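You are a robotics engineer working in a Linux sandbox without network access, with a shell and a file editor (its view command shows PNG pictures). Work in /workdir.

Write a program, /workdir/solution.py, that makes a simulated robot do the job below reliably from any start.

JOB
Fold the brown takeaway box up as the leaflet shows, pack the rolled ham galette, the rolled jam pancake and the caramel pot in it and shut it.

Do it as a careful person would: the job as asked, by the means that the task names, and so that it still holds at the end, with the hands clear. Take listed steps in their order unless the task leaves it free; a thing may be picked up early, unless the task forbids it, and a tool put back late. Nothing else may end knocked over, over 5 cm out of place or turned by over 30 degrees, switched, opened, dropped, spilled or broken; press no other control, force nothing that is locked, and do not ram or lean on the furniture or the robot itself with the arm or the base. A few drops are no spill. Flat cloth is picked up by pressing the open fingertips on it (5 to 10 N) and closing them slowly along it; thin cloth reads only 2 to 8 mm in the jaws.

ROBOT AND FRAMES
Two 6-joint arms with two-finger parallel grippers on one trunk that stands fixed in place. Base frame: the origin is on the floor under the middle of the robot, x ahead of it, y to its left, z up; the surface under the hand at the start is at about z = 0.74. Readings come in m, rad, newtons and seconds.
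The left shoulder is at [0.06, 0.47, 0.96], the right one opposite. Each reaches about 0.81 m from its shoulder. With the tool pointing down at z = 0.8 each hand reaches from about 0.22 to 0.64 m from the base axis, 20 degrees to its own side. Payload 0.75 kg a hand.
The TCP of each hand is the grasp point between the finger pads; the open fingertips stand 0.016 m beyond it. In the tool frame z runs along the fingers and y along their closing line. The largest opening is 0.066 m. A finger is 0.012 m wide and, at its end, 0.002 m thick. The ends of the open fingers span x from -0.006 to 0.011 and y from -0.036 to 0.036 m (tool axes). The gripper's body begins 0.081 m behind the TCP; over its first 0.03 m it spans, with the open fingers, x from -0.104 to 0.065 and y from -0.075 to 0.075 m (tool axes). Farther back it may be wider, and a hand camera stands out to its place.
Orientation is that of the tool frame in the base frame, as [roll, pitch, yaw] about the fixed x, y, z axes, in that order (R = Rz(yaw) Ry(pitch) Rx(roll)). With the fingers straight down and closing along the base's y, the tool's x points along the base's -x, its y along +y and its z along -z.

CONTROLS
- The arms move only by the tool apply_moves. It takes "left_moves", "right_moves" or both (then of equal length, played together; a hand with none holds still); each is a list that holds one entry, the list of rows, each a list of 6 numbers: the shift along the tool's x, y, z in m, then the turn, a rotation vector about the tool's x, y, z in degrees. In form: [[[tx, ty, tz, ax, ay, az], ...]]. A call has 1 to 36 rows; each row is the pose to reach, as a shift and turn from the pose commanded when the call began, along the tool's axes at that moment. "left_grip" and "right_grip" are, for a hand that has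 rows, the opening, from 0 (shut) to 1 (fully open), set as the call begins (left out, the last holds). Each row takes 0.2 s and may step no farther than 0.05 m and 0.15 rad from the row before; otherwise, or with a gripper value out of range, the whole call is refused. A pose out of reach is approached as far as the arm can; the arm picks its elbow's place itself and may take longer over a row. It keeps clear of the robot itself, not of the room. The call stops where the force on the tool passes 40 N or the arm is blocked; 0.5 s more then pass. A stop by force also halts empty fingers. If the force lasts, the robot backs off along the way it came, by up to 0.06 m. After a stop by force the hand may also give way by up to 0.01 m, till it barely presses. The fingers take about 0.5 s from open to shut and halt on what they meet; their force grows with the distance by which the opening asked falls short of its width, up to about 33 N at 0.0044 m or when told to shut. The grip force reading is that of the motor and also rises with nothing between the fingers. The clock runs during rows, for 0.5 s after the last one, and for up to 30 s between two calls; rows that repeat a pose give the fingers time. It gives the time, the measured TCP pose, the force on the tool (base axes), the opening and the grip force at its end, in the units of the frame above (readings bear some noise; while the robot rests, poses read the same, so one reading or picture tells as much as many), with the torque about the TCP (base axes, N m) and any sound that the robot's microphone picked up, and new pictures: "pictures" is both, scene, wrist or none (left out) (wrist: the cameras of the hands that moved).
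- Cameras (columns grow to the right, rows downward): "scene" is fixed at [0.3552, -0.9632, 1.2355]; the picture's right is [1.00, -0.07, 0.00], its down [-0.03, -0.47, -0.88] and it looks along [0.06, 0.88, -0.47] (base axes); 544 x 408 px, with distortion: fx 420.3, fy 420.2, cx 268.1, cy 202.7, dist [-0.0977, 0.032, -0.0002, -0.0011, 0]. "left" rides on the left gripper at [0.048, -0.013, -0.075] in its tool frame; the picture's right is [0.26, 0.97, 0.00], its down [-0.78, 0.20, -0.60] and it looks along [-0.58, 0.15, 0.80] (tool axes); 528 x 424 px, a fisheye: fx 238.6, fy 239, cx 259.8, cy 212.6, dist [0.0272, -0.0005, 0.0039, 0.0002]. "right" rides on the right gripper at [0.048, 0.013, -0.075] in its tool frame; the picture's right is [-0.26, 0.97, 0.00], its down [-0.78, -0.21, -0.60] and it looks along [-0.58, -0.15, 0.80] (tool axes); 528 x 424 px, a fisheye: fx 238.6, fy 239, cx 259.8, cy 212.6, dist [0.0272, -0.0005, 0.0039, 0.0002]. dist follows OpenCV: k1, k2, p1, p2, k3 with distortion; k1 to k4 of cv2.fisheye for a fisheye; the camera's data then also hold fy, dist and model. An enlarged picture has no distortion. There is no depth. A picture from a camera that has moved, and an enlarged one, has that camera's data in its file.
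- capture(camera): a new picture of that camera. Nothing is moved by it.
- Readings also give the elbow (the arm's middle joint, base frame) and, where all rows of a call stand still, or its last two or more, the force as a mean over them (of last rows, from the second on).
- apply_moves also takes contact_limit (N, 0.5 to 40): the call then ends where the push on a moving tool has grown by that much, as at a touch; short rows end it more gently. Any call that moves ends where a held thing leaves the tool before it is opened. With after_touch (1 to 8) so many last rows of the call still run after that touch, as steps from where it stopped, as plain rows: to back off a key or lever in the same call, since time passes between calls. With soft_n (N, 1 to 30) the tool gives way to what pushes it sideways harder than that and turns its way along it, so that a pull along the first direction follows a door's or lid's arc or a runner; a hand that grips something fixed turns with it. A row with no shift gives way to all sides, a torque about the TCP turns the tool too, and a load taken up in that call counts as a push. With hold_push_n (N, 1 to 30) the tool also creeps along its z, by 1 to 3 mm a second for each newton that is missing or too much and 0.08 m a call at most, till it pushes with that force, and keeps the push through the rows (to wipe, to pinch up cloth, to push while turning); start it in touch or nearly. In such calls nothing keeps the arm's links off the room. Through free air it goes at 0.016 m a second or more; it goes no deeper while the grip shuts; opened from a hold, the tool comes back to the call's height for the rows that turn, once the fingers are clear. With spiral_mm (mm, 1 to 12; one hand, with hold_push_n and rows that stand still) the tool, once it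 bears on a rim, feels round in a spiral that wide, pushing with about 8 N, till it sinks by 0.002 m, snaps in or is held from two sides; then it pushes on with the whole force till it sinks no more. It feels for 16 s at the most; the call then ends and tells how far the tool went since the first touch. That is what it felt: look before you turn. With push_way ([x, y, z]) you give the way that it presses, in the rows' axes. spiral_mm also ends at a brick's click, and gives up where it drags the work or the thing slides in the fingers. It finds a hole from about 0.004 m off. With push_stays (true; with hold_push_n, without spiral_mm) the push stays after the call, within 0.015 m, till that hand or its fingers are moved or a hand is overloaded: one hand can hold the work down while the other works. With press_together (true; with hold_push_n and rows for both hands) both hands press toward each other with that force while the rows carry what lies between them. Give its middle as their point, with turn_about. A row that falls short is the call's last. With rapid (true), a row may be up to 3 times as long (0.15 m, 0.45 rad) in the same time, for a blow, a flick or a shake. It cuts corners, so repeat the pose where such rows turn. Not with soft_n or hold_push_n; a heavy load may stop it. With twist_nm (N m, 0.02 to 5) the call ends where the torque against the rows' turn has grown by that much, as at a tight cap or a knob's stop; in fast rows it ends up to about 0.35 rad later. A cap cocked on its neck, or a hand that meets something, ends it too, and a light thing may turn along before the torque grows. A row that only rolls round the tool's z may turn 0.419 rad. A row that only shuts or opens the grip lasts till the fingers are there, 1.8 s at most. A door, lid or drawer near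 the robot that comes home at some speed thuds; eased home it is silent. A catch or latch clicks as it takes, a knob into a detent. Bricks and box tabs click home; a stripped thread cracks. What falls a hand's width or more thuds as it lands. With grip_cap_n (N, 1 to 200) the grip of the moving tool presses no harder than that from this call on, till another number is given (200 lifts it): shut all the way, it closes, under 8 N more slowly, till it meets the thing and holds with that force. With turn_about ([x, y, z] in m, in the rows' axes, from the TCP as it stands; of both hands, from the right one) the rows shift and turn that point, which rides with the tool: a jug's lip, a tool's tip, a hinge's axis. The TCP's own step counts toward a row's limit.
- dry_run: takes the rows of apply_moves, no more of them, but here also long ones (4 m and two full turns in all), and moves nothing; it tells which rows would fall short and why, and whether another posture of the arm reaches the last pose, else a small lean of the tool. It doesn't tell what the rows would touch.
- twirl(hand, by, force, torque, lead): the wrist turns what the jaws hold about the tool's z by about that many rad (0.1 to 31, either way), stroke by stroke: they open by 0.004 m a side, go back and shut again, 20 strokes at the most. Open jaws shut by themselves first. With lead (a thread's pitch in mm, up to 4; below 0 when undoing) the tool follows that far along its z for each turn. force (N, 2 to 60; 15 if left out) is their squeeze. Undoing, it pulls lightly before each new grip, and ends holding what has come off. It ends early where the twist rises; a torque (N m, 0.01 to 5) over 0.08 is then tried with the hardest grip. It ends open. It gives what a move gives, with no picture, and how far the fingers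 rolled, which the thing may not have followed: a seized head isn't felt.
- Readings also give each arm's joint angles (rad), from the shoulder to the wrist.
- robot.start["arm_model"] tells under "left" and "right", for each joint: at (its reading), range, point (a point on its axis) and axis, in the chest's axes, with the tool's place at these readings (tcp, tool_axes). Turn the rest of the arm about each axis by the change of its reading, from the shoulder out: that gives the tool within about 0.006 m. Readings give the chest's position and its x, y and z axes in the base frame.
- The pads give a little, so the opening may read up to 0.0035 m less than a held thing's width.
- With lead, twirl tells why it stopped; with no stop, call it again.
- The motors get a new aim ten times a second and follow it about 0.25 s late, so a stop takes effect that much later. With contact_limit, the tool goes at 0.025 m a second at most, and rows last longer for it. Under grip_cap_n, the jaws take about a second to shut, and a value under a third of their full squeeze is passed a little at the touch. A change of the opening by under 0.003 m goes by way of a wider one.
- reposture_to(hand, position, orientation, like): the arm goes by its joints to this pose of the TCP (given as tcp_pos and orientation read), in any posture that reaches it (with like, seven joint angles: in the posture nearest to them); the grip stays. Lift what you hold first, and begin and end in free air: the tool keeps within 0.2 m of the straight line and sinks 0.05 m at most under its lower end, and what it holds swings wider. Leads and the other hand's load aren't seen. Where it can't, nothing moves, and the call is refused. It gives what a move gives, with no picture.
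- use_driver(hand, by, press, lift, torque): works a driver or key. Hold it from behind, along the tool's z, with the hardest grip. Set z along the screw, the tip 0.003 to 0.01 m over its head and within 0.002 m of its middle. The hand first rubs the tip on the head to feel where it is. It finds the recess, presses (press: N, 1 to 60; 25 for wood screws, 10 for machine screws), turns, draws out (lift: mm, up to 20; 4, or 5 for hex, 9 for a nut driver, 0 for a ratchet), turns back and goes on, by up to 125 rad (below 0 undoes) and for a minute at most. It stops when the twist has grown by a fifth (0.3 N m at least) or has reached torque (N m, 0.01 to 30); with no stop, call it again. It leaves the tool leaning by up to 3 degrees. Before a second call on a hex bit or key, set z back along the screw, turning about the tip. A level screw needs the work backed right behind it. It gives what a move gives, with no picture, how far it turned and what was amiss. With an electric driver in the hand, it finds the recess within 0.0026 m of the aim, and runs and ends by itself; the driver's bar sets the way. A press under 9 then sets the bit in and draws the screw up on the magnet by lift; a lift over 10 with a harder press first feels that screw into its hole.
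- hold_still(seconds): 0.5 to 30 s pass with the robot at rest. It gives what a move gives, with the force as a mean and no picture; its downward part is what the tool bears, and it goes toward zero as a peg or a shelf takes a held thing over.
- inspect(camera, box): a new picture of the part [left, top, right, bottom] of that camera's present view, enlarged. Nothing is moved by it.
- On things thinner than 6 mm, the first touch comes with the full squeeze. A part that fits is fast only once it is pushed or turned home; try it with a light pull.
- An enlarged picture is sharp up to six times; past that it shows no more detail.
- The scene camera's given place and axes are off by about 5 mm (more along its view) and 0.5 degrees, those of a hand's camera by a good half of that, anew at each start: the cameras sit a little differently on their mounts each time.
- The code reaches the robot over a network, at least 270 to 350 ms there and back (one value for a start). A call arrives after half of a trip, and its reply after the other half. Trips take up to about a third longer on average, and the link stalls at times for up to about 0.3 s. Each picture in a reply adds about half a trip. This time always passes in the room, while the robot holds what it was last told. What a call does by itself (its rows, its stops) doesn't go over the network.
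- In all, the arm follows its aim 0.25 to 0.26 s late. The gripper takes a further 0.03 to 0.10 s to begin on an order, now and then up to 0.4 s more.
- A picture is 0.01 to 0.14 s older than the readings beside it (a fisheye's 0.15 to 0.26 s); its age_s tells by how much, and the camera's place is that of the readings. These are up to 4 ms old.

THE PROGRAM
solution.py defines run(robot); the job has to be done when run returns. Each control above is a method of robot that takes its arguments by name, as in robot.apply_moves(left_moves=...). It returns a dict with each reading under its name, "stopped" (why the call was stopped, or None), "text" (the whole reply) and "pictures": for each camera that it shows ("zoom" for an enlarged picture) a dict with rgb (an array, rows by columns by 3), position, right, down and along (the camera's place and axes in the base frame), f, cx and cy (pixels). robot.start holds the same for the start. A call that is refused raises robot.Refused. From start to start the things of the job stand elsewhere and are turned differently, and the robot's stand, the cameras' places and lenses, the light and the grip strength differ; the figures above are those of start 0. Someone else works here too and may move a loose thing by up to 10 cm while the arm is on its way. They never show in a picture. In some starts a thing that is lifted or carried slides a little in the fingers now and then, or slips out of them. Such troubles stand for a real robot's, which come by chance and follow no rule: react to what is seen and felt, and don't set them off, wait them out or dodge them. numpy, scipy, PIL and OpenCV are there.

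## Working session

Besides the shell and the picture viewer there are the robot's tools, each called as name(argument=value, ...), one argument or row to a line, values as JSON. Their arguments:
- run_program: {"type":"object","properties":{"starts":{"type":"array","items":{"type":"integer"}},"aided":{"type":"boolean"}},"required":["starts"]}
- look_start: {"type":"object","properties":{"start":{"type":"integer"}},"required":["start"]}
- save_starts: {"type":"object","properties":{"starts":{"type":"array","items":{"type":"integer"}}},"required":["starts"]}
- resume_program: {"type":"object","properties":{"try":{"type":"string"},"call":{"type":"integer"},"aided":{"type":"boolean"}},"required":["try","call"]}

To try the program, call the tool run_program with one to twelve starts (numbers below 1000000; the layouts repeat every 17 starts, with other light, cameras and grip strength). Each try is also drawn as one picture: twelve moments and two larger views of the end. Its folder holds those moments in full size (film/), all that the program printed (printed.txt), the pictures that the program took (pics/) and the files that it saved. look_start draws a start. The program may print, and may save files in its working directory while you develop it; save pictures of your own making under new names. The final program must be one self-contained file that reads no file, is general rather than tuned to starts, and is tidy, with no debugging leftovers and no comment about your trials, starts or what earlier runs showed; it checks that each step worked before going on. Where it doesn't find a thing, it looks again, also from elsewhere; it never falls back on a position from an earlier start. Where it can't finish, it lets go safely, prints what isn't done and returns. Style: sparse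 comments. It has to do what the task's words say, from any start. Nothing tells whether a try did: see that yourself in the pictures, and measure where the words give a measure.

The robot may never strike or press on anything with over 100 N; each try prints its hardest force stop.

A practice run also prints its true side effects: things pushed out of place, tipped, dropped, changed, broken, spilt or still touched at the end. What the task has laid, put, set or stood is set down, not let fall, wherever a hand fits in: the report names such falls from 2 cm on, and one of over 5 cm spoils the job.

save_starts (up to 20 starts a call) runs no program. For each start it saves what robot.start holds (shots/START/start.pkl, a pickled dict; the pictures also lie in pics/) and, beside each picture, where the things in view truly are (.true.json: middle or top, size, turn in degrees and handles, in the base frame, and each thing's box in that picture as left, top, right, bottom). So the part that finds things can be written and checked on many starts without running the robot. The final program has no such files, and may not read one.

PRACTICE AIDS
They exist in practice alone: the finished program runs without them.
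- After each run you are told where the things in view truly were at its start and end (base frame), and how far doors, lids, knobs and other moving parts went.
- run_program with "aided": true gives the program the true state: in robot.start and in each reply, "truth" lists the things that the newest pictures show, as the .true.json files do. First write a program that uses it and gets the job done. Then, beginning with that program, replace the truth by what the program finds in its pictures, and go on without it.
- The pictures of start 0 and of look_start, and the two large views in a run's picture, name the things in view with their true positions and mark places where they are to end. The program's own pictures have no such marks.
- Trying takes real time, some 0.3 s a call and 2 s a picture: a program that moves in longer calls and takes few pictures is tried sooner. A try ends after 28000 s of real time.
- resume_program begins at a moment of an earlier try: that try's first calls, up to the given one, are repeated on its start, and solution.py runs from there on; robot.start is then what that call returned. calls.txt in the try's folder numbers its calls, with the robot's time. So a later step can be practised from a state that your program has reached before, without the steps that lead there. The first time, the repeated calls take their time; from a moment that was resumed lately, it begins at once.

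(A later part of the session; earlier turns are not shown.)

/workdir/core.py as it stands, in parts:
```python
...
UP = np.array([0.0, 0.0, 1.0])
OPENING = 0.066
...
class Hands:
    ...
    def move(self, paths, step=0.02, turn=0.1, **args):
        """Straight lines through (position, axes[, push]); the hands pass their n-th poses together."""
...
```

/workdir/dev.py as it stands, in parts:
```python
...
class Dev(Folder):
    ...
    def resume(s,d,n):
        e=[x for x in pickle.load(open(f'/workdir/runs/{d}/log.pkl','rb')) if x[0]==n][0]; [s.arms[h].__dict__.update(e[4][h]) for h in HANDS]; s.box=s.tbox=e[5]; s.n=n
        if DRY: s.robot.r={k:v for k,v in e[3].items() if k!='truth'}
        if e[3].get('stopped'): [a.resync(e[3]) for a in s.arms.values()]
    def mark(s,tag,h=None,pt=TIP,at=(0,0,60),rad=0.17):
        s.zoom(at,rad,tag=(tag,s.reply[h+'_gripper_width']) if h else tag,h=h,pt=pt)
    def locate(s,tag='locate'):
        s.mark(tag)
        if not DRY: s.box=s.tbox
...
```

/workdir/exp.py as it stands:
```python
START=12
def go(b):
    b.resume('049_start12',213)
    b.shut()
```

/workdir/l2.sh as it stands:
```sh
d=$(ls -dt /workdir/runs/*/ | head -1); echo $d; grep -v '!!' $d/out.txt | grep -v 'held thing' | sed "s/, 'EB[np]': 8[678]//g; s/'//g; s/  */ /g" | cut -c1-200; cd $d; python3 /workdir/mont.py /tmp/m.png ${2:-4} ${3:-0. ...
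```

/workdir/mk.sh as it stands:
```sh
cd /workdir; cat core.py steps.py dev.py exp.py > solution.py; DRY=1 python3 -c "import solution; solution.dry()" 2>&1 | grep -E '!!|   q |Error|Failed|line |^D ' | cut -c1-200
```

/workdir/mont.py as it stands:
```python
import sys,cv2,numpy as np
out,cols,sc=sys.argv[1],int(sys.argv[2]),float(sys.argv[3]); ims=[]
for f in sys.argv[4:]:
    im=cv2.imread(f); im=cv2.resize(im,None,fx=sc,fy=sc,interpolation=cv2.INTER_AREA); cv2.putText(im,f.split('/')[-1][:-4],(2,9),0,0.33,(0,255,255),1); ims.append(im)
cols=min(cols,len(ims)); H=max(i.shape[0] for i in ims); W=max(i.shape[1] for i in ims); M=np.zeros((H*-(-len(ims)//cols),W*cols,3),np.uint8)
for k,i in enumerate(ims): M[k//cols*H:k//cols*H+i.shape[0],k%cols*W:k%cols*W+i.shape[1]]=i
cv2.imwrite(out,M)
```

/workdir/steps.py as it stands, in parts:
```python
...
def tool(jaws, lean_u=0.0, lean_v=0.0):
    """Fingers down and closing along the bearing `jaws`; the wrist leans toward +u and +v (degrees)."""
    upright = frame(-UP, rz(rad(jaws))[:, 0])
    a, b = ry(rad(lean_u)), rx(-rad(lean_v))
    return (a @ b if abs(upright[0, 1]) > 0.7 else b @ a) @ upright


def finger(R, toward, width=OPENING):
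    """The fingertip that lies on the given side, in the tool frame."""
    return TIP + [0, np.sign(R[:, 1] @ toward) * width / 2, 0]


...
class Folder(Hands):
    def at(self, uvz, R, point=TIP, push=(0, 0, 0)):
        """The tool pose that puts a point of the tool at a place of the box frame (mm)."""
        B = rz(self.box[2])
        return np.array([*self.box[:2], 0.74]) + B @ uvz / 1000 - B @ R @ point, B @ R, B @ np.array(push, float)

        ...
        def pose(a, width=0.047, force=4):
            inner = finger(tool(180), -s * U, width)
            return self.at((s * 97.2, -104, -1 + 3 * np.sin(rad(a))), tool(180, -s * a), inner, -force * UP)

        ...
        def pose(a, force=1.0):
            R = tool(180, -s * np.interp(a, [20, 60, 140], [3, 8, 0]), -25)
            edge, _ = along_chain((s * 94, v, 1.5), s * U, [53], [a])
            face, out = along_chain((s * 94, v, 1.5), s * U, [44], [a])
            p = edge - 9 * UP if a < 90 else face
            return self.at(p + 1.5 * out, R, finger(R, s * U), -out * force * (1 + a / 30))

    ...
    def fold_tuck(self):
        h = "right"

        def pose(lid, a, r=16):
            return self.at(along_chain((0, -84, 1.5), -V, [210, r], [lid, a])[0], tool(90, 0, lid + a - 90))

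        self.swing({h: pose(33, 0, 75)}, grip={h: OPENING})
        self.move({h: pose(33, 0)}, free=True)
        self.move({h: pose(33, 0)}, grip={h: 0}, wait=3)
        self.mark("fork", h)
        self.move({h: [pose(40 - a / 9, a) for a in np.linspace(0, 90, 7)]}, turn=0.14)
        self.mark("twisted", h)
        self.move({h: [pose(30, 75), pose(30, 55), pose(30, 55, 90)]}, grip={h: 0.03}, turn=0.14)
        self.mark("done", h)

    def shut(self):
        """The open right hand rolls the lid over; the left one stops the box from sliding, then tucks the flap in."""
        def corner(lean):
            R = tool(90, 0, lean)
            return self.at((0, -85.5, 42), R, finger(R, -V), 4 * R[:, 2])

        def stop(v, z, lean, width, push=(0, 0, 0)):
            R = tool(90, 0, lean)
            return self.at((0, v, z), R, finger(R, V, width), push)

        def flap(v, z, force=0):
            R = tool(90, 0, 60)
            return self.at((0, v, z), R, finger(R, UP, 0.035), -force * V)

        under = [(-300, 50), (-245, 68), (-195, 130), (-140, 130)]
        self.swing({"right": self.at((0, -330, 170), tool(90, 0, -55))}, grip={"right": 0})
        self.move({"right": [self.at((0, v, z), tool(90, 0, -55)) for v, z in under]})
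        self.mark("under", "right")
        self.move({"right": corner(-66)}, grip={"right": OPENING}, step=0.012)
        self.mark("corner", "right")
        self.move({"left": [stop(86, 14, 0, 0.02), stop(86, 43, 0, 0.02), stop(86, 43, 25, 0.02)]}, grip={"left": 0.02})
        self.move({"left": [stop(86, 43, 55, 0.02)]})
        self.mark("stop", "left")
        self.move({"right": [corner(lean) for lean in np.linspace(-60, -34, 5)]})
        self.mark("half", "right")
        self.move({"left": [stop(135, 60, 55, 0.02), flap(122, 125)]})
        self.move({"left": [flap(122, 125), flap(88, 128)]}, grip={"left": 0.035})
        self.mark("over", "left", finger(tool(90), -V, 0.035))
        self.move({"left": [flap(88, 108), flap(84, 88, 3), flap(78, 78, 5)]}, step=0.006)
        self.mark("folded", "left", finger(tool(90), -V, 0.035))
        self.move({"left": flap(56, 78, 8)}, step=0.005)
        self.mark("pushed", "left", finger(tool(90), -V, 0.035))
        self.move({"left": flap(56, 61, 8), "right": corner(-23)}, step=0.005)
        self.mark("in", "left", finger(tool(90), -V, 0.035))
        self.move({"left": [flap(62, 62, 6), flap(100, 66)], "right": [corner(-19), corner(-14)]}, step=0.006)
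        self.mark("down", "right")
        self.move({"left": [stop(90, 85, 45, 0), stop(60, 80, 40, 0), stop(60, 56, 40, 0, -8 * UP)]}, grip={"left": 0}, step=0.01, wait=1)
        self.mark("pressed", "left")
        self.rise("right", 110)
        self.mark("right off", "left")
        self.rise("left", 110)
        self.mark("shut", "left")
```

resume_program(
  try="049_start12",
  call=213,
  aided=true,
)

```text
start 12: the program ran to its end; ended at 457 s after 27 calls; force stops 0; side effects: crepe box lid is still touched; picture: runs/050_start12/film.png
truly, at the start (base frame, m): brown takeaway box middle [0.4, -0.122, 0.741], turned 179.0 degrees; rolled ham galette middle [0.539, 0.119, 0.752], turned 26.0 degrees; brown takeaway box inside top [0.4, -0.124, 0.743], turned 179.0 degrees; rolled jam pancake middle [0.425, 0.163, 0.752], turned -98.0 degrees; caramel pot middle [0.336, 0.225, 0.749], turned 149.0 degrees; brown takeaway box inner wall middle [0.402, 0.048, 0.741], turned to -0.0 degrees (shut 90.0, open 0.0); brown takeaway box wall top middle [0.402, 0.019, 0.741], turned to -0.0 degrees (shut 90.0, open 0.0); brown takeaway box front wall middle [0.401, -0.011, 0.741], turned to -0.0 degrees (shut 90.0, open 0.0); brown takeaway box right front ear middle [0.281, -0.01, 0.741], turned to -0.0 degrees (shut 90.0, open 0.0); brown takeaway box right side middle [0.279, -0.12, 0.741], turned to 0.0 degrees (shut 90.0, open 0.0); brown takeaway box left front ear middle [0.522, -0.014, 0.741], turned to -0.0 degrees (shut 90.0, open 0.0); brown takeaway box right back ear middle [0.278, -0.23, 0.741], turned to 0.0 degrees (shut 90.0, open 0.0); brown takeaway box back wall middle [0.398, -0.233, 0.741], turned to -0.0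 degrees (shut 90.0, open 0.0); brown takeaway box right lid wing middle [0.287, -0.34, 0.741], turned to 0.0 degrees (shut 90.0, open 0.0); brown takeaway box left side middle [0.52, -0.124, 0.741], turned to 0.0 degrees (shut 90.0, open 0.0); brown takeaway box lid middle [0.397, -0.338, 0.741], turned to 0.0 degrees (shut 90.0, open 0.0)
truly, at the end (base frame, m): brown takeaway box middle [0.375, -0.028, 0.741], turned 178.0 degrees; rolled ham galette middle [0.539, 0.119, 0.752], turned 26.0 degrees; brown takeaway box inside top [0.375, -0.03, 0.743], turned 178.0 degrees; rolled jam pancake middle [0.425, 0.163, 0.752], turned -98.0 degrees; caramel pot middle [0.336, 0.225, 0.749], turned 149.0 degrees; brown takeaway box lid middle [0.374, -0.063, 0.848], turned to 57.2 degrees (shut 90.0, open 0.0); brown takeaway box lid flap middle [0.377, 0.009, 0.918], turned to -5.0 degrees (shut 90.0, open 0.0); brown takeaway box wall top middle [0.379, 0.053, 0.795], turned to 89.1 degrees (shut 90.0, open 0.0); brown takeaway box inner wall middle [0.378, 0.049, 0.769], turned to 90.1 degrees (shut 90.0, open 0.0); brown takeaway box front wall middle [0.379, 0.056, 0.768], turned to 89.5 degrees (shut 90.0, open 0.0); brown takeaway box right lid wing middle [0.286, -0.043, 0.835], turned to 93.5 degrees (shut 90.0, open 0.0); brown takeaway box back wall middle [0.372, -0.117, 0.768], turned to 79.9 degrees (shut 90.0, open 0.0); brown takeaway box left lid wing middle [0.463, -0.05, 0.835], turned to 93.5 degrees (shut 90.0, open 0.0); brown takeaway box right back ear middle [0.307, -0.106, 0.768], turned to 88.9 degrees (shut 90.0, open 0.0); brown takeaway box left back ear middle [0.437, -0.112, 0.768], turned to 88.9 degrees (shut 90.0, open 0.0); brown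 takeaway box right side middle [0.281, -0.024, 0.768], turned to 89.2 degrees (shut 90.0, open 0.0)
truly, parts that move: brown takeaway box inner wall turns from 90 (shut) to 0 (open) degrees: -0 at the start, -0 to 90.4 on the way, 90.1 at the end; brown takeaway box wall top turns from 90 (shut) to 0 (open) degrees: -0 at the start, -0 to 91 on the way, 89.1 at the end; brown takeaway box front wall turns from 90 (shut) to 0 (open) degrees: -0 at the start, -0 to 90.5 on the way, 89.5 at the end; brown takeaway box right front ear turns from 90 (shut) to 0 (open) degrees: -0 at the start, -0 to 90.3 on the way, 89.6 at the end; brown takeaway box right side turns from 90 (shut) to 0 (open) degrees: 0 at the start, 0 to 89.3 on the way, 89.2 at the end; brown takeaway box left front ear turns from 90 (shut) to 0 (open) degrees: -0 at the start, -0 to 89.6 on the way, 89.6 at the end; brown takeaway box right back ear turns from 90 (shut) to 0 (open) degrees: 0 at the start, 0 to 91.6 on the way, 88.9 at the end; brown takeaway box back wall turns from 90 (shut) to 0 (open) degrees: -0 at the start, -0 to 90.5 on the way, 79.9 at the end
```

```bash
cd /workdir && sh l2.sh 8 | sed 's/, EB[np]: [89][09]//g'
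```

```text
/workdir/runs/050_start12/
#216 t421 (under, 0.0) {L: 29, K: 41, Wp: 94, Wn: 94, B: 48} box [363.8 -28. -0.5] [ 0.2 -141.2 129.9] [-6.9, -4.4, 2.5]
#218 t424 (corner, 0.064) {L: 23, B: 90, EBp: 92, EBn: 92, Wp: 94, Wn: 94} box [363.8 -28.1 -0.4] [ 1.8 -71. 84.4] [-12.2, -14.7, 21.3]
#221 t430 (stop, 0.0205) {L: 25, B: 88, Wp: 94, Wn: 94} box [367. -23. -0.7] [-4.6 78.7 49. ] [2.2, -0.6, 3.0]
#223 t433 (half, 0.0651) {L: 56, B: 89, K: 41, Wp: 94, Wn: 94} box [367.3 -23. -0.3] [ 1.1 -57.9 73.3] [-4.9, -4.6, 13.4]
#226 t437 (over, 0.0354) {K: 41, L: 56, B: 90, Wp: 94, Wn: 94} box [367.3 -23. -0.3] [ -3.1 83.9 126.4] [-7.0, 4.7, 3.1]
#228 t441 (folded, 0.0354) {L: 56, B: 90, K: 41, Wp: 94, Wn: 94} box [367.7 -23. -0.3] [-6.2 71.7 79.4] [-5.7, 5.2, 4.6]
#230 t443 (pushed, 0.0359) {L: 55, B: 90, K: 41, Wp: 94, Wn: 94} box [374. -27. -2.] [-1.5 65.9 77.6] [-10.2, 19.2, 9.7]
#232 t445 (in, 0.034) {L: 72, B: 85, K: 33, Wp: 94, Wn: 94} box [375. -29.7 -2.7] [-0.1 69.6 59.8] [-3.6, 14.3, 2.4]
#234 t448 (down, 0.0656) {K: 17, L: 76, B: 90, Wp: 94, Wn: 94} box [375.3 -29. -2.4] [ 1.4 -52.4 62.2] [-4.4, -8.3, 15.3]
#236 t452 (pressed, 0.0) {K: -41, L: 78, B: 89, Wp: 94, Wn: 94} box [375.7 -29. -2.4] [-12.8 68.3 52.1] [0.1, 4.1, 13.1]
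#238 t455 (right off, 0.0) {L: 68, K: -6, B: 85, Wn: 94, Wp: 94} box [375.7 -29. -2.4] [-12.9 67.8 52. ] [-1.5, 4.6, 13.9]
#240 t457 (shut, 0.0) {L: 57, K: -5, Wn: 94, B: 80, Wp: 94} box [375.3 -28. -2.4] [-13.4 60.4 110.3] [-1.0, -0.2, -7.2]
```

View /tmp/m.png

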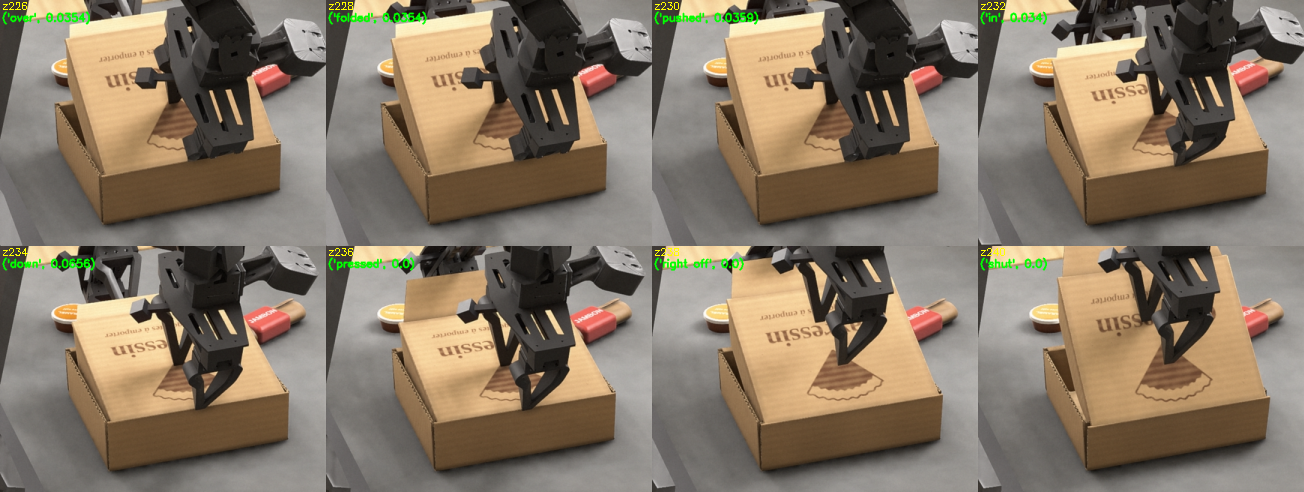

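```bash
cd /workdir && python3 - <<'E'
s=open('steps.py').read()
s=s.replace('''        def corner(lean):
            R = tool(90, 0, lean)
            return self.at((0, -85.5, 42), R, finger(R, -V), 4 * R[:, 2])''','''        def corner(lean, v=-85.5, z=40):
            R = tool(90, 0, lean)
            return self.at((0, v, z), R, finger(R, -V), 4 * R[:, 2])''')
s=s.replace('''self.move({"right": corner(-66)}, grip''','''self.move({"right": [corner(-60, -165, 85), corner(-66, -140, 28), corner(-66, -110, 30), corner(-66)]}, grip''')
i=s.index('''        self.move({"left": [stop(135, 60'''); j=s.index('''        self.mark("folded"''')
s=s[:i]+'''        self.move({"left": [stop(v, z, 60, 0) for v, z in ((125, 55), (125, 165), (84, 165), (84, 135))]}, grip={"left": 0})
        self.move({"left": stop(84, 94, 60, 0, -2 * V)}, step=0.006)
        self.mark("over", "left")
        self.move({"left": [flap(86, 88, 3), flap(80, 78, 5)]}, grip={"left": 0.035}, step=0.01)
'''+s[j:]
s=s.replace("np.linspace(-60, -34, 5)","np.linspace(-60, -36, 5)").replace("corner(-23)","corner(-25)").replace("[corner(-19), corner(-14)]","[corner(-21), corner(-16)]")
open('steps.py','w').write(s)
E
sh mk.sh
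```

```text
(no output)
```

resume_program(
  try="049_start12",
  call=213,
  aided=true,
)

```text
start 12: the program ran to its end; ended at 460 s after 27 calls; force stops 0; side effects: crepe box flap is still touched; picture: runs/051_start12/film.png
truly, at the start (base frame, m): brown takeaway box middle [0.4, -0.122, 0.741], turned 179.0 degrees; rolled ham galette middle [0.539, 0.119, 0.752], turned 26.0 degrees; brown takeaway box inside top [0.4, -0.124, 0.743], turned 179.0 degrees; rolled jam pancake middle [0.425, 0.163, 0.752], turned -98.0 degrees; caramel pot middle [0.336, 0.225, 0.749], turned 149.0 degrees; brown takeaway box inner wall middle [0.402, 0.048, 0.741], turned to -0.0 degrees (shut 90.0, open 0.0); brown takeaway box wall top middle [0.402, 0.019, 0.741], turned to -0.0 degrees (shut 90.0, open 0.0); brown takeaway box front wall middle [0.401, -0.011, 0.741], turned to -0.0 degrees (shut 90.0, open 0.0); brown takeaway box right front ear middle [0.281, -0.01, 0.741], turned to -0.0 degrees (shut 90.0, open 0.0); brown takeaway box right side middle [0.279, -0.12, 0.741], turned to 0.0 degrees (shut 90.0, open 0.0); brown takeaway box left front ear middle [0.522, -0.014, 0.741], turned to -0.0 degrees (shut 90.0, open 0.0); brown takeaway box right back ear middle [0.278, -0.23, 0.741], turned to 0.0 degrees (shut 90.0, open 0.0); brown takeaway box back wall middle [0.398, -0.233, 0.741], turned to -0.0 degrees (shut 90.0, open 0.0); brown takeaway box right lid wing middle [0.287, -0.34, 0.741], turned to 0.0 degrees (shut 90.0, open 0.0); brown takeaway box left side middle [0.52, -0.124, 0.741], turned to 0.0 degrees (shut 90.0, open 0.0); brown takeaway box lid middle [0.397, -0.338, 0.741], turned to 0.0 degrees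 (shut 90.0, open 0.0)
truly, at the end (base frame, m): brown takeaway box middle [0.365, -0.028, 0.741], turned -180.0 degrees; rolled ham galette middle [0.539, 0.119, 0.752], turned 26.0 degrees; brown takeaway box inside top [0.365, -0.03, 0.743], turned -180.0 degrees; rolled jam pancake middle [0.425, 0.163, 0.752], turned -98.0 degrees; caramel pot middle [0.336, 0.225, 0.749], turned 149.0 degrees; brown takeaway box lid flap middle [0.365, 0.052, 0.857], turned to -4.4 degrees (shut 90.0, open 0.0); brown takeaway box lid middle [0.365, -0.042, 0.821], turned to 74.4 degrees (shut 90.0, open 0.0); brown takeaway box wall top middle [0.365, 0.053, 0.795], turned to 87.2 degrees (shut 90.0, open 0.0); brown takeaway box inner wall middle [0.365, 0.049, 0.769], turned to 92.0 degrees (shut 90.0, open 0.0); brown takeaway box front wall middle [0.365, 0.056, 0.768], turned to 89.5 degrees (shut 90.0, open 0.0); brown takeaway box back wall middle [0.366, -0.114, 0.768], turned to 85.7 degrees (shut 90.0, open 0.0); brown takeaway box left back ear middle [0.431, -0.109, 0.768], turned to 89.3 degrees (shut 90.0, open 0.0); brown takeaway box right back ear middle [0.301, -0.11, 0.768], turned to 89.3 degrees (shut 90.0, open 0.0); brown takeaway box left lid wing middle [0.454, -0.031, 0.803], turned to 93.5 degrees (shut 90.0, open 0.0); brown takeaway box right lid wing middle [0.277, -0.032, 0.803], turned to 93.5 degrees (shut 90.0, open 0.0); brown takeaway box left side middle [0.46, -0.028, 0.768], turned to 89.5 degrees (shut 90.0, open 0.0)
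truly, parts that move: brown takeaway box inner wall turns from 90 (shut) to 0 (open) degrees: -0 at the start, -0 to 92.9 on the way, 92 at the end; brown takeaway box wall top turns from 90 (shut) to 0 (open) degrees: -0 at the start, -0 to 91 on the way, 87.2 at the end; brown takeaway box front wall turns from 90 (shut) to 0 (open) degrees: -0 at the start, -0 to 90.6 on the way, 89.5 at the end; brown takeaway box right front ear turns from 90 (shut) to 0 (open) degrees: -0 at the start, -0 to 91 on the way, 89.6 at the end; brown takeaway box right side turns from 90 (shut) to 0 (open) degrees: 0 at the start, 0 to 89.3 on the way, 89.3 at the end; brown takeaway box left front ear turns from 90 (shut) to 0 (open) degrees: -0 at the start, -0 to 91 on the way, 89.6 at the end; brown takeaway box right back ear turns from 90 (shut) to 0 (open) degrees: 0 at the start, 0 to 91.9 on the way, 89.3 at the end; brown takeaway box back wall turns from 90 (shut) to 0 (open) degrees: -0 at the start, -0 to 90.5 on the way, 85.7 at the end
```

```bash
cd /workdir && sh l2.sh 8 | sed 's/, EB[np]: [89][09]//g'
```

```text
/workdir/runs/051_start12/
#216 t421 (under, 0.0) {L: 28, K: 41, Wp: 94, Wn: 94} box [363.8 -28. -0.5] [ 0.2 -140.8 129.2] [-6.9, -4.4, 2.5]
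#218 t425 (corner, 0.0659) {B: 88, L: 33, Wp: 94, Wn: 94} box [363.7 -28. -0.3] [ 0.5 -72.9 70.2] [-1.2, -3.1, -6.9]
#221 t431 (stop, 0.0205) {B: 87, L: 31, Wp: 94, Wn: 94} box [364. -24. 0.] [-1.2 79.1 49. ] [1.2, -1.0, 2.9]
#223 t434 (half, 0.0659) {B: 90, L: 61, K: 41, Wp: 94} box [364.3 -23. 0.3] [ 0.2 -65.3 60.4] [-0.9, -1.3, -2.7]
#226 t440 (over, 0.0) {K: 58, B: 90, L: 70, Wp: 94} box [365. -30. 0.] [-1.6 88. 92.6] [-6.1, 5.3, 5.8]
#228 t443 (folded, 0.0351) {K: 57, B: 90, L: 82, Wp: 94} box [365.7 -29.7 -0.3] [-1.3 82.7 78.6] [-6.7, 6.4, 5.4]
#230 t445 (pushed, 0.0351) {K: 70, B: 89, L: 81, Wp: 94} box [375. -36. -1.4] [-1.1 72.7 80.2] [-8.0, 14.9, 7.5]
#232 t447 (in, 0.034) {K: 71, B: 90, L: 80, EBp: 92, EBn: 92, Wp: 94} box [375.3 -43. -2.4] [-0.5 75.3 76.8] [-10.0, 17.3, 19.3]
#234 t451 (down, 0.0659) {K: 37, B: 90, L: 86, EBp: 91, EBn: 91, Wp: 94} box [366. -31. 0.] [ -0. -53.7 49.9] [-7.8, -8.7, 5.5]
#236 t455 (pressed, 0.0) {K: -30, B: 88, L: 92, Wp: 94} box [366.3 -31. 0.3] [-3.8 64.3 56.6] [-1.4, 1.9, 14.4]
#238 t457 (right off, 0.0) {K: -30, L: 92, B: 88, Wn: 94} box [366.3 -31. 0.3] [-3.6 63.8 55.9] [-0.6, 0.9, 14.4]
#240 t459 (shut, 0.0) {K: -4, L: 74, B: 86, Wp: 94} box [365.3 -28. 0.3] [ -1.8 60.1 110.9] [-0.4, -1.1, -6.5]
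```

View /tmp/m.png

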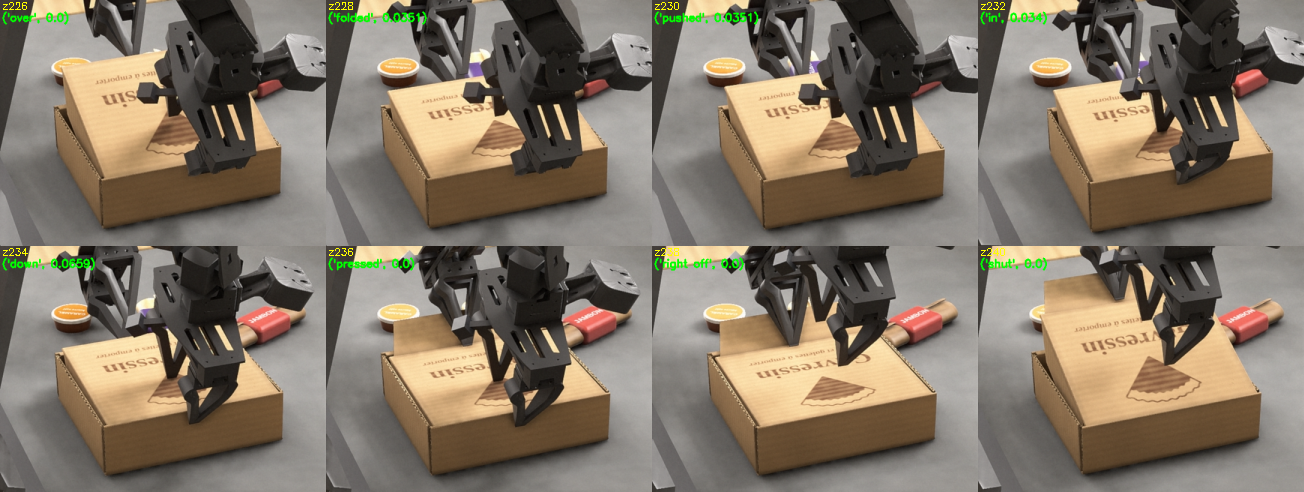

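```bash
cd /workdir && python3 - <<'E'
s=open('steps.py').read()
i=s.index('''        self.move({"left": [stop(v, z, 60, 0) for'''); j=s.index('''        self.mark("folded"''')
s=s[:i]+'''        self.move({"left": stop(125, 55, 60, 0.02)})
        self.move({"left": [flap(v, z, 0, OPENING) for v, z in ((125, 120), (125, 160), (87, 160), (87, 135))]}, grip={"left": OPENING})
        self.move({"left": flap(87, 108, 0, OPENING)}, step=0.006)
        self.mark("over", "left", finger(tool(90), -V))
        self.move({"left": [flap(84, 100, 2), flap(80, 95, 3), flap(76, 86, 5), flap(75, 78, 6)]}, grip={"left": 0.035})
'''+s[j:]
s=s.replace('''def flap(v, z, force=0):''','''def flap(v, z, force=0, width=0.035):''').replace("finger(R, UP, 0.035)","finger(R, UP, width)")
s=s.replace("[pose(40 - a / 9, a) for a in np.linspace(0, 90, 7)]","[pose(40 - a / 8, a) for a in np.linspace(0, 110, 8)]").replace("[pose(30, 75), pose(30, 55), pose(30, 55, 90)]","[pose(30, 90), pose(30, 65), pose(30, 65, 90)]")
open('steps.py','w').write(s)
E
cat > exp.py <<'E'
START=12
def go(b):
    b.resume('049_start12',204)
    b.fold_tuck(); b.locate()
    b.shut()
E
sh mk.sh
```

```text
(no output)
```

resume_program(
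  try="049_start12",
  call=204,
  aided=true,
)

```text
start 12: the program ran to its end; ended at 460 s after 37 calls; force stops 0; side effects: none; picture: runs/052_start12/film.png
truly, at the start (base frame, m): brown takeaway box middle [0.4, -0.122, 0.741], turned 179.0 degrees; rolled ham galette middle [0.539, 0.119, 0.752], turned 26.0 degrees; brown takeaway box inside top [0.4, -0.124, 0.743], turned 179.0 degrees; rolled jam pancake middle [0.425, 0.163, 0.752], turned -98.0 degrees; caramel pot middle [0.336, 0.225, 0.749], turned 149.0 degrees; brown takeaway box inner wall middle [0.402, 0.048, 0.741], turned to -0.0 degrees (shut 90.0, open 0.0); brown takeaway box wall top middle [0.402, 0.019, 0.741], turned to -0.0 degrees (shut 90.0, open 0.0); brown takeaway box front wall middle [0.401, -0.011, 0.741], turned to -0.0 degrees (shut 90.0, open 0.0); brown takeaway box right front ear middle [0.281, -0.01, 0.741], turned to -0.0 degrees (shut 90.0, open 0.0); brown takeaway box right side middle [0.279, -0.12, 0.741], turned to 0.0 degrees (shut 90.0, open 0.0); brown takeaway box left front ear middle [0.522, -0.014, 0.741], turned to -0.0 degrees (shut 90.0, open 0.0); brown takeaway box right back ear middle [0.278, -0.23, 0.741], turned to 0.0 degrees (shut 90.0, open 0.0); brown takeaway box back wall middle [0.398, -0.233, 0.741], turned to -0.0 degrees (shut 90.0, open 0.0); brown takeaway box right lid wing middle [0.287, -0.34, 0.741], turned to 0.0 degrees (shut 90.0, open 0.0); brown takeaway box left side middle [0.52, -0.124, 0.741], turned to 0.0 degrees (shut 90.0, open 0.0); brown takeaway box lid middle [0.397, -0.338, 0.741], turned to 0.0 degrees (shut 90.0, open 0.0)
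truly, at the end (base frame, m): brown takeaway box middle [0.367, -0.028, 0.741], turned 180.0 degrees; rolled ham galette middle [0.539, 0.119, 0.752], turned 26.0 degrees; brown takeaway box inside top [0.367, -0.03, 0.743], turned 180.0 degrees; rolled jam pancake middle [0.425, 0.163, 0.752], turned -98.0 degrees; caramel pot middle [0.336, 0.225, 0.749], turned 149.0 degrees; brown takeaway box wall top middle [0.367, 0.053, 0.795], turned to 88.0 degrees (shut 90.0, open 0.0); brown takeaway box lid middle [0.367, -0.034, 0.791], turned to 92.7 degrees (shut 90.0, open 0.0); brown takeaway box inner wall middle [0.367, 0.049, 0.769], turned to 91.2 degrees (shut 90.0, open 0.0); brown takeaway box front wall middle [0.367, 0.056, 0.768], turned to 89.5 degrees (shut 90.0, open 0.0); brown takeaway box lid flap middle [0.367, 0.045, 0.766], turned to 87.4 degrees (shut 90.0, open 0.0); brown takeaway box back wall middle [0.366, -0.113, 0.768], turned to 89.6 degrees (shut 90.0, open 0.0); brown takeaway box right front ear middle [0.302, 0.053, 0.768], turned to 89.6 degrees (shut 90.0, open 0.0); brown takeaway box right back ear middle [0.302, -0.109, 0.768], turned to 89.6 degrees (shut 90.0, open 0.0); brown takeaway box left back ear middle [0.431, -0.109, 0.768], turned to 89.6 degrees (shut 90.0, open 0.0); brown takeaway box right lid wing middle [0.278, -0.031, 0.771], turned to 93.6 degrees (shut 90.0, open 0.0); brown takeaway box left lid wing middle [0.455, -0.031, 0.771], turned to 93.6 degrees (shut 90.0, open 0.0)
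truly, parts that move: brown takeaway box inner wall turns from 90 (shut) to 0 (open) degrees: -0 at the start, -0 to 91.4 on the way, 91.2 at the end; brown takeaway box wall top turns from 90 (shut) to 0 (open) degrees: -0 at the start, -0 to 91 on the way, 88 at the end; brown takeaway box front wall turns from 90 (shut) to 0 (open) degrees: -0 at the start, -0 to 90.4 on the way, 89.5 at the end; brown takeaway box right front ear turns from 90 (shut) to 0 (open) degrees: -0 at the start, -0 to 90 on the way, 89.6 at the end; brown takeaway box right side turns from 90 (shut) to 0 (open) degrees: 0 at the start, 0 to 89.5 on the way, 89.5 at the end; brown takeaway box left front ear turns from 90 (shut) to 0 (open) degrees: -0 at the start, -0 to 89.6 on the way, 89.6 at the end; brown takeaway box right back ear turns from 90 (shut) to 0 (open) degrees: 0 at the start, 0 to 90.1 on the way, 89.6 at the end; brown takeaway box back wall turns from 90 (shut) to 0 (open) degrees: -0 at the start, -0 to 90.5 on the way, 89.6 at the end
```

```bash
cd /workdir && sh l2.sh 8 | sed 's/, EB[np]: [89][09]//g; s/, W[np]: 9[34]//g'
```

```text
/workdir/runs/052_start12/
#208 t402 (fork, 0.0019) {K: -4, L: 24} box [363.9 -27.7 -0.2] [ -6.8 -275. 122.5] [2.2, -3.2, 5.2]
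#210 t406 (twisted, 0.0019) {K: 103, L: 21} box [363.8 -28. -0.5] [ -4.8 -258.2 104.9] [-5.7, -6.3, 1.2]
#212 t410 (done, 0.03) {K: 53, L: 18} box [363.8 -28. -0.5] [ -5.3 -258.2 195.2] [0.3, 0.5, -5.8]
#213 t410 locate {K: 53, L: 18} box [363.8 -28. -0.5]
#216 t422 (under, 0.0) {L: 28, K: 52, B: 48} box [363.8 -28. -0.5] [ -1.1 -141.6 129. ] [-7.5, -3.9, 2.9]
#218 t426 (corner, 0.0659) {B: 88, L: 33} box [363.8 -28.1 -0.4] [ -0.1 -73.6 69.9] [-1.4, -2.3, -7.6]
#221 t432 (stop, 0.0205) {B: 87, L: 31} box [364. -24. -0.7] [-1.7 78.6 49.7] [1.3, -1.1, 3.6]
#223 t435 (half, 0.0659) {B: 90, L: 60, K: 52} box [364.7 -23.7 -0.3] [ 0.2 -65.3 60.7] [-2.3, -3.1, -1.4]
#227 t442 (over, 0.0659) {K: 61, B: 90, L: 63} box [365.7 -25. -0.3] [ -2.2 83.7 108. ] [-6.5, 4.2, 4.3]
#229 t444 (folded, 0.0351) {K: 90, B: 90, L: 68} box [367. -30. -0.7] [-2.1 77. 80.2] [-6.3, 6.7, 5.4]
#231 t446 (pushed, 0.0351) {K: 107, B: 90, L: 66} box [371.3 -34. -1. ] [-2.1 66.9 80.1] [-6.9, 10.9, 5.5]
#233 t448 (in, 0.0346) {K: 112, B: 90, L: 76} box [371.3 -35. -1. ] [-3.6 66.9 61.2] [-5.7, 9.0, 3.8]
#235 t451 (down, 0.0659) {B: 90, L: 88, K: 91} box [367. -30. 0.] [ -0.7 -55.7 48.4] [-6.7, -9.3, 3.7]
#237 t455 (pressed, 0.0) {K: 88, B: 90, L: 93} box [367. -29. 0.] [-5.6 64.8 50.5] [-1.8, 1.4, 11.0]
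#239 t457 (right off, 0.0) {K: 88, L: 93, B: 90} box [367. -29. 0.] [-5.6 64.7 50.5] [-2.6, 1.9, 11.0]
#241 t460 (shut, 0.0) {L: 93, K: 87, B: 90} box [366.7 -28. -0.3] [ -2.8 61.6 110.6] [0.9, -1.3, -6.9]
```

View /tmp/m.png

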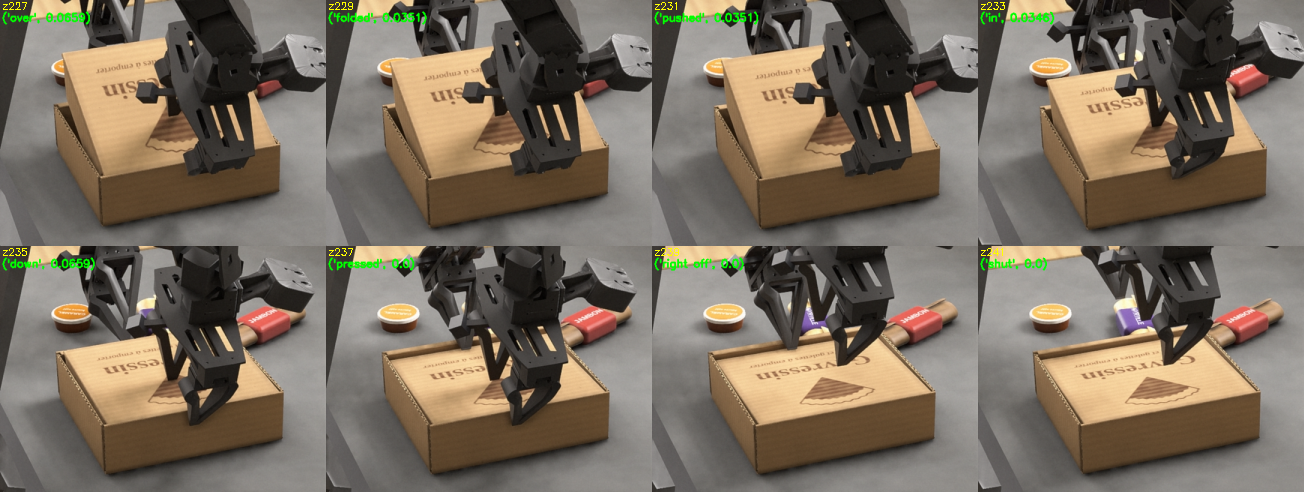

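```bash
cd /workdir && mkdir -p bak && cp core.py steps.py dev.py bak/ && python3 - <<'E'
import json,glob,numpy as np
for s in range(17):
    T={}
    for f in glob.glob(f'shots/{s}/pics/*.true.json')+glob.glob(f'shots/{s}/*.true.json'):
        d=json.load(open(f)); d=d if isinstance(d,list) else d.get('things',d)
        for x in d: T[x['name']]=x
    g=lambda n:(lambda x:'%4d %4d %4d'%(x['centre'][0]*1e3,x['centre'][1]*1e3,(x['yaw']+90)%180-90))(T[n]) if n in T else '      ?       '
    print('%2d'%s,' | '.join(g(n) for n in('brown takeaway box','rolled ham galette','rolled jam pancake','caramel pot')),[n for n in T if not n.startswith(('brown','rolled','caramel'))])
E
python3 mont.py /tmp/m.png 4 0.66 $(for s in 0 1 2 3 4 5 6 7 8 9 10 11 13 14 15 16; do ls shots/$s/pics/*scene.png; done)
```

```text
 0  346 -168   -9 |  456   86   -9 |  381  211   70 |  271  222   -9 []
 1  379  -57   32 |  552  289  -56 |  321  334  -38 |  342  217   57 ['star burner']
 2  387 -111   -7 |  627   96  -46 |  460  162   18 |  311  138   36 []
 3  350 -248  -42 |  489   60  -67 |  266   92   -5 |  335    2    1 []
 4  443 -170    5 |  573  129   86 |  423  247   57 |  321  147   75 []
 5  444  -89   12 |  623  238   26 |  466  300   80 |  355  241  -27 []
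 6  387  -67   19 |  697  179   50 |  376  236  -68 |  525  143   11 []
 7  375 -181  -16 |  536   95  -24 |  369  114   86 |  341  234   78 []
 8  369 -197   18 |  509  205  -20 |  381   94   74 |  289   93  -62 []
 9  339  -51   -2 |  557   62  -16 |  380  192  -14 |  304  337   57 []
10  398 -173   23 |  543  200    7 |  383   99   67 |  288  238   14 []
11  433 -241   13 |  552  102  -71 |  366  132  -30 |  419   31  -15 []
12  400 -122   -1 |  539  119   26 |  425  163   82 |  336  225  -31 []
13  373 -208  -27 |  498  215   76 |  410  116  -79 |  257   77  -72 ['box leaflet']
14  296  -55  -29 |  538   74   13 |  407  245   66 |  242  202   41 []
15  350 -109  -32 |  511  106  -90 |  283  174   41 |  327  317  -84 []
16  474 -213   -1 |  562   45  -20 |  371  192  -29 |  316   42   12 []
```

View /tmp/m.png

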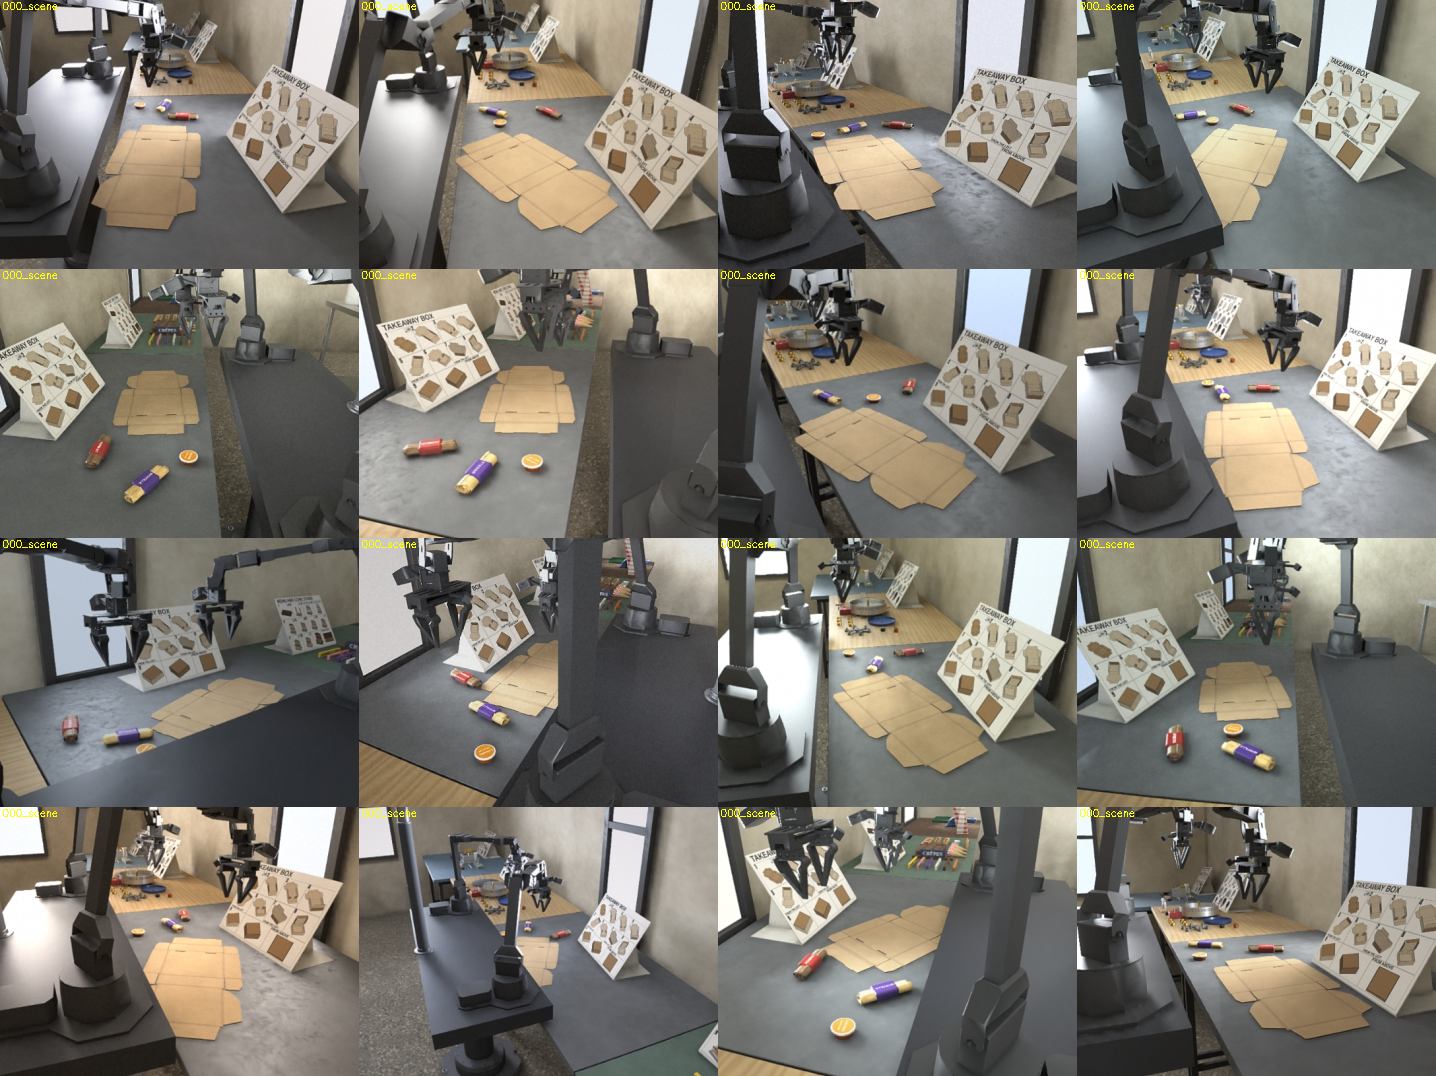

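```bash
cd /workdir && tail -32 runs/005_start12/solution.py; cat t.py | tail -25; python3 mont.py /tmp/m.png 6 0.42 $(ls runs/005_start12/pics/*right.png | sed -n '1,12p') $(ls runs/005_start12/pics/*left.png | sed -n '1,12p')
```

```text
        M=(rz(q0)@ry(fore)).T@R
        return np.array([q0,up-s.bend,fore-up+s.bend,np.arctan2(M[1,2],M[0,2]),np.arccos(np.clip(M[2,2],-1,1)),np.arctan2(M[2,1],-M[2,0])])
def rx(a): c,s=np.cos(a),np.sin(a); return np.array([[1,0,0],[0,c,-s],[0,s,c]])
def ry(a): c,s=np.cos(a),np.sin(a); return np.array([[c,0,s],[0,1,0],[-s,0,c]])
def rz(a): c,s=np.cos(a),np.sin(a); return np.array([[c,-s,0],[s,c,0],[0,0,1]])
def run(robot):
    b=Bot(robot)
    try: go(b)
    finally: b.save()
def go(b):
    D=frame([0,0,-1],[0,1,0])
    T={x['name']:x for x in b.robot.start['truth']}
    c=np.array(T['brown takeaway box']['centre'])
    rng=np.random.default_rng(1)
    for h,o,sg in(('right','left',1),('left','right',-1)):
        K=Kin(b.robot.start,h)
        b.move(**{o:([0.3,0.42*sg,0.95],D)},step=0.045)
        q=K.ik(*b.cmd[h])
        Q=[]
        while len(Q)<22:
            p=np.array([rng.uniform(0.26,0.5),c[1]+rng.uniform(-0.25,0.15),rng.uniform(0.80,0.92)])
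            az=np.arctan2(*(p-K.S)[1::-1])
            R=rz(az)@ry(-np.radians(rng.uniform(-15,50)))@rx(np.radians(rng.uniform(-35,35)))@D@rz(rng.uniform(-2.8,2.8))
            qq=K.ik(p,R)
            if qq is None or qq[2]<0.5 or qq[4]<0.3 or abs(qq[5])>2.8 or abs(qq[3])>1.4: continue
            cam=p+R@[0.048,0,-0.075]; a=R@unit([-0.2,0,1]); hit=cam+a*(0.74-cam[2])/a[2]
            if abs(hit[0]-c[0])>0.06 or abs(hit[1]-c[1]+0.07)>0.17 or (p-R[:,2]*0.15)[0]<0.26: continue
            Q.append(qq)
        Q.sort(key=lambda x:x[5])
        for qq in Q+[K.ik(np.array([0.3,-0.3*sg,0.95]),D)]:
            n=int(np.abs(qq-q).max()/0.2)+2
            b.move(**{h:[K.fk(q+(qq-q)*i/n) for i in range(1,n+1)]},hold=2,step=0.045,ang=0.14,pictures='wrist'); q=qq
    L=pickle.load(open(f'runs/005_start{s}/log.pkl','rb'))
    T={}
    for l in L: T.update({x['name'].replace('brown takeaway box','').strip():x for x in l[2].get('truth',[])})
    ref={'':(0,0),'front wall':(0,111),'right side':(-120.7,0),'left side':(120.7,0),'inner wall':(0,170.2),'lid':(0,-216.1),'back wall':(0,-110.6),'right lid wing':(-110,-219.4),'left lid wing':(110,-219.4),'left front ear':(120.5,110),'right front ear':(-120.5,110),'left back ear':(120.5,-110),'right back ear':(-120.5,-110)}
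    A=np.array([complex(*v) for v in ref.values()])*1e-3;B=np.array([complex(*T[k]['centre'][:2]) for k in ref])
    a=np.angle(((B-B.mean())*np.conj(A-A.mean())).sum()); c=B.mean()-A.mean()*np.exp(1j*a); c=np.array([c.real,c.imag,0.743]); RB=rz(a)
    for n,k,r,cm in L[1:]:
        for h,cam in r['pictures'].items():
            if len(k[h+'_moves'][0])==36: continue
            pc,Rc=cam_pose(cam); R0,t0=Rc.T@RB,Rc.T@(c-pc)
            R,t,C,e,I,sc=fit_flat(cam,R0,t0)
            good=np.abs(e)<1
            for i,x in zip(I[np.abs(e)<2.5],(e*sc)[np.abs(e)<2.5]): res.setdefault(i,[]).append(x)
            Rt=RB@R.T; pt=c-Rt@t
            p,RR=pose(r,h); dR=Rt@Rc.T; tcp=pt+dR@(p-pc)
            K=Kin(L[0][2],h); q=K.ik(p,RR)
            if len(out)%3==0: print(s,h[0],np.round(q,2),good.sum(),'dp',np.round((tcp-p)*1e3,1),'dR tool',np.round(np.degrees(RR.T@lg(dR)),1),'sd',np.round(np.sqrt(np.diag(C)[3:].sum())*1e3,1))
            out.append(dict(s=s,h=h,q=q,qc=K.ik(*cm[h]),p=p,R=RR,pc=pc,Rc=Rc,pt=pt,Rt=Rt,C=C,n=good.sum()))
            im=cam['rgb'][:,:,::-1].copy()
            for (a_,b_),col in(((R0,t0),(0,0,255)),((R,t),(0,255,0))):
                uv,ok=project(outline()[0]@a_.T+b_,cam)
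                for u in uv[ok]: cv2.circle(im,(int(round(u[0])),int(round(u[1]))),1,col,-1)
            ims.append(im)
print({int(i):round(float(np.median(v)),1) for i,v in sorted(res.items())})
pickle.dump(out,open('calib.pkl','wb')); mont(ims[::15],'/tmp/m.png',3,0.8)
```

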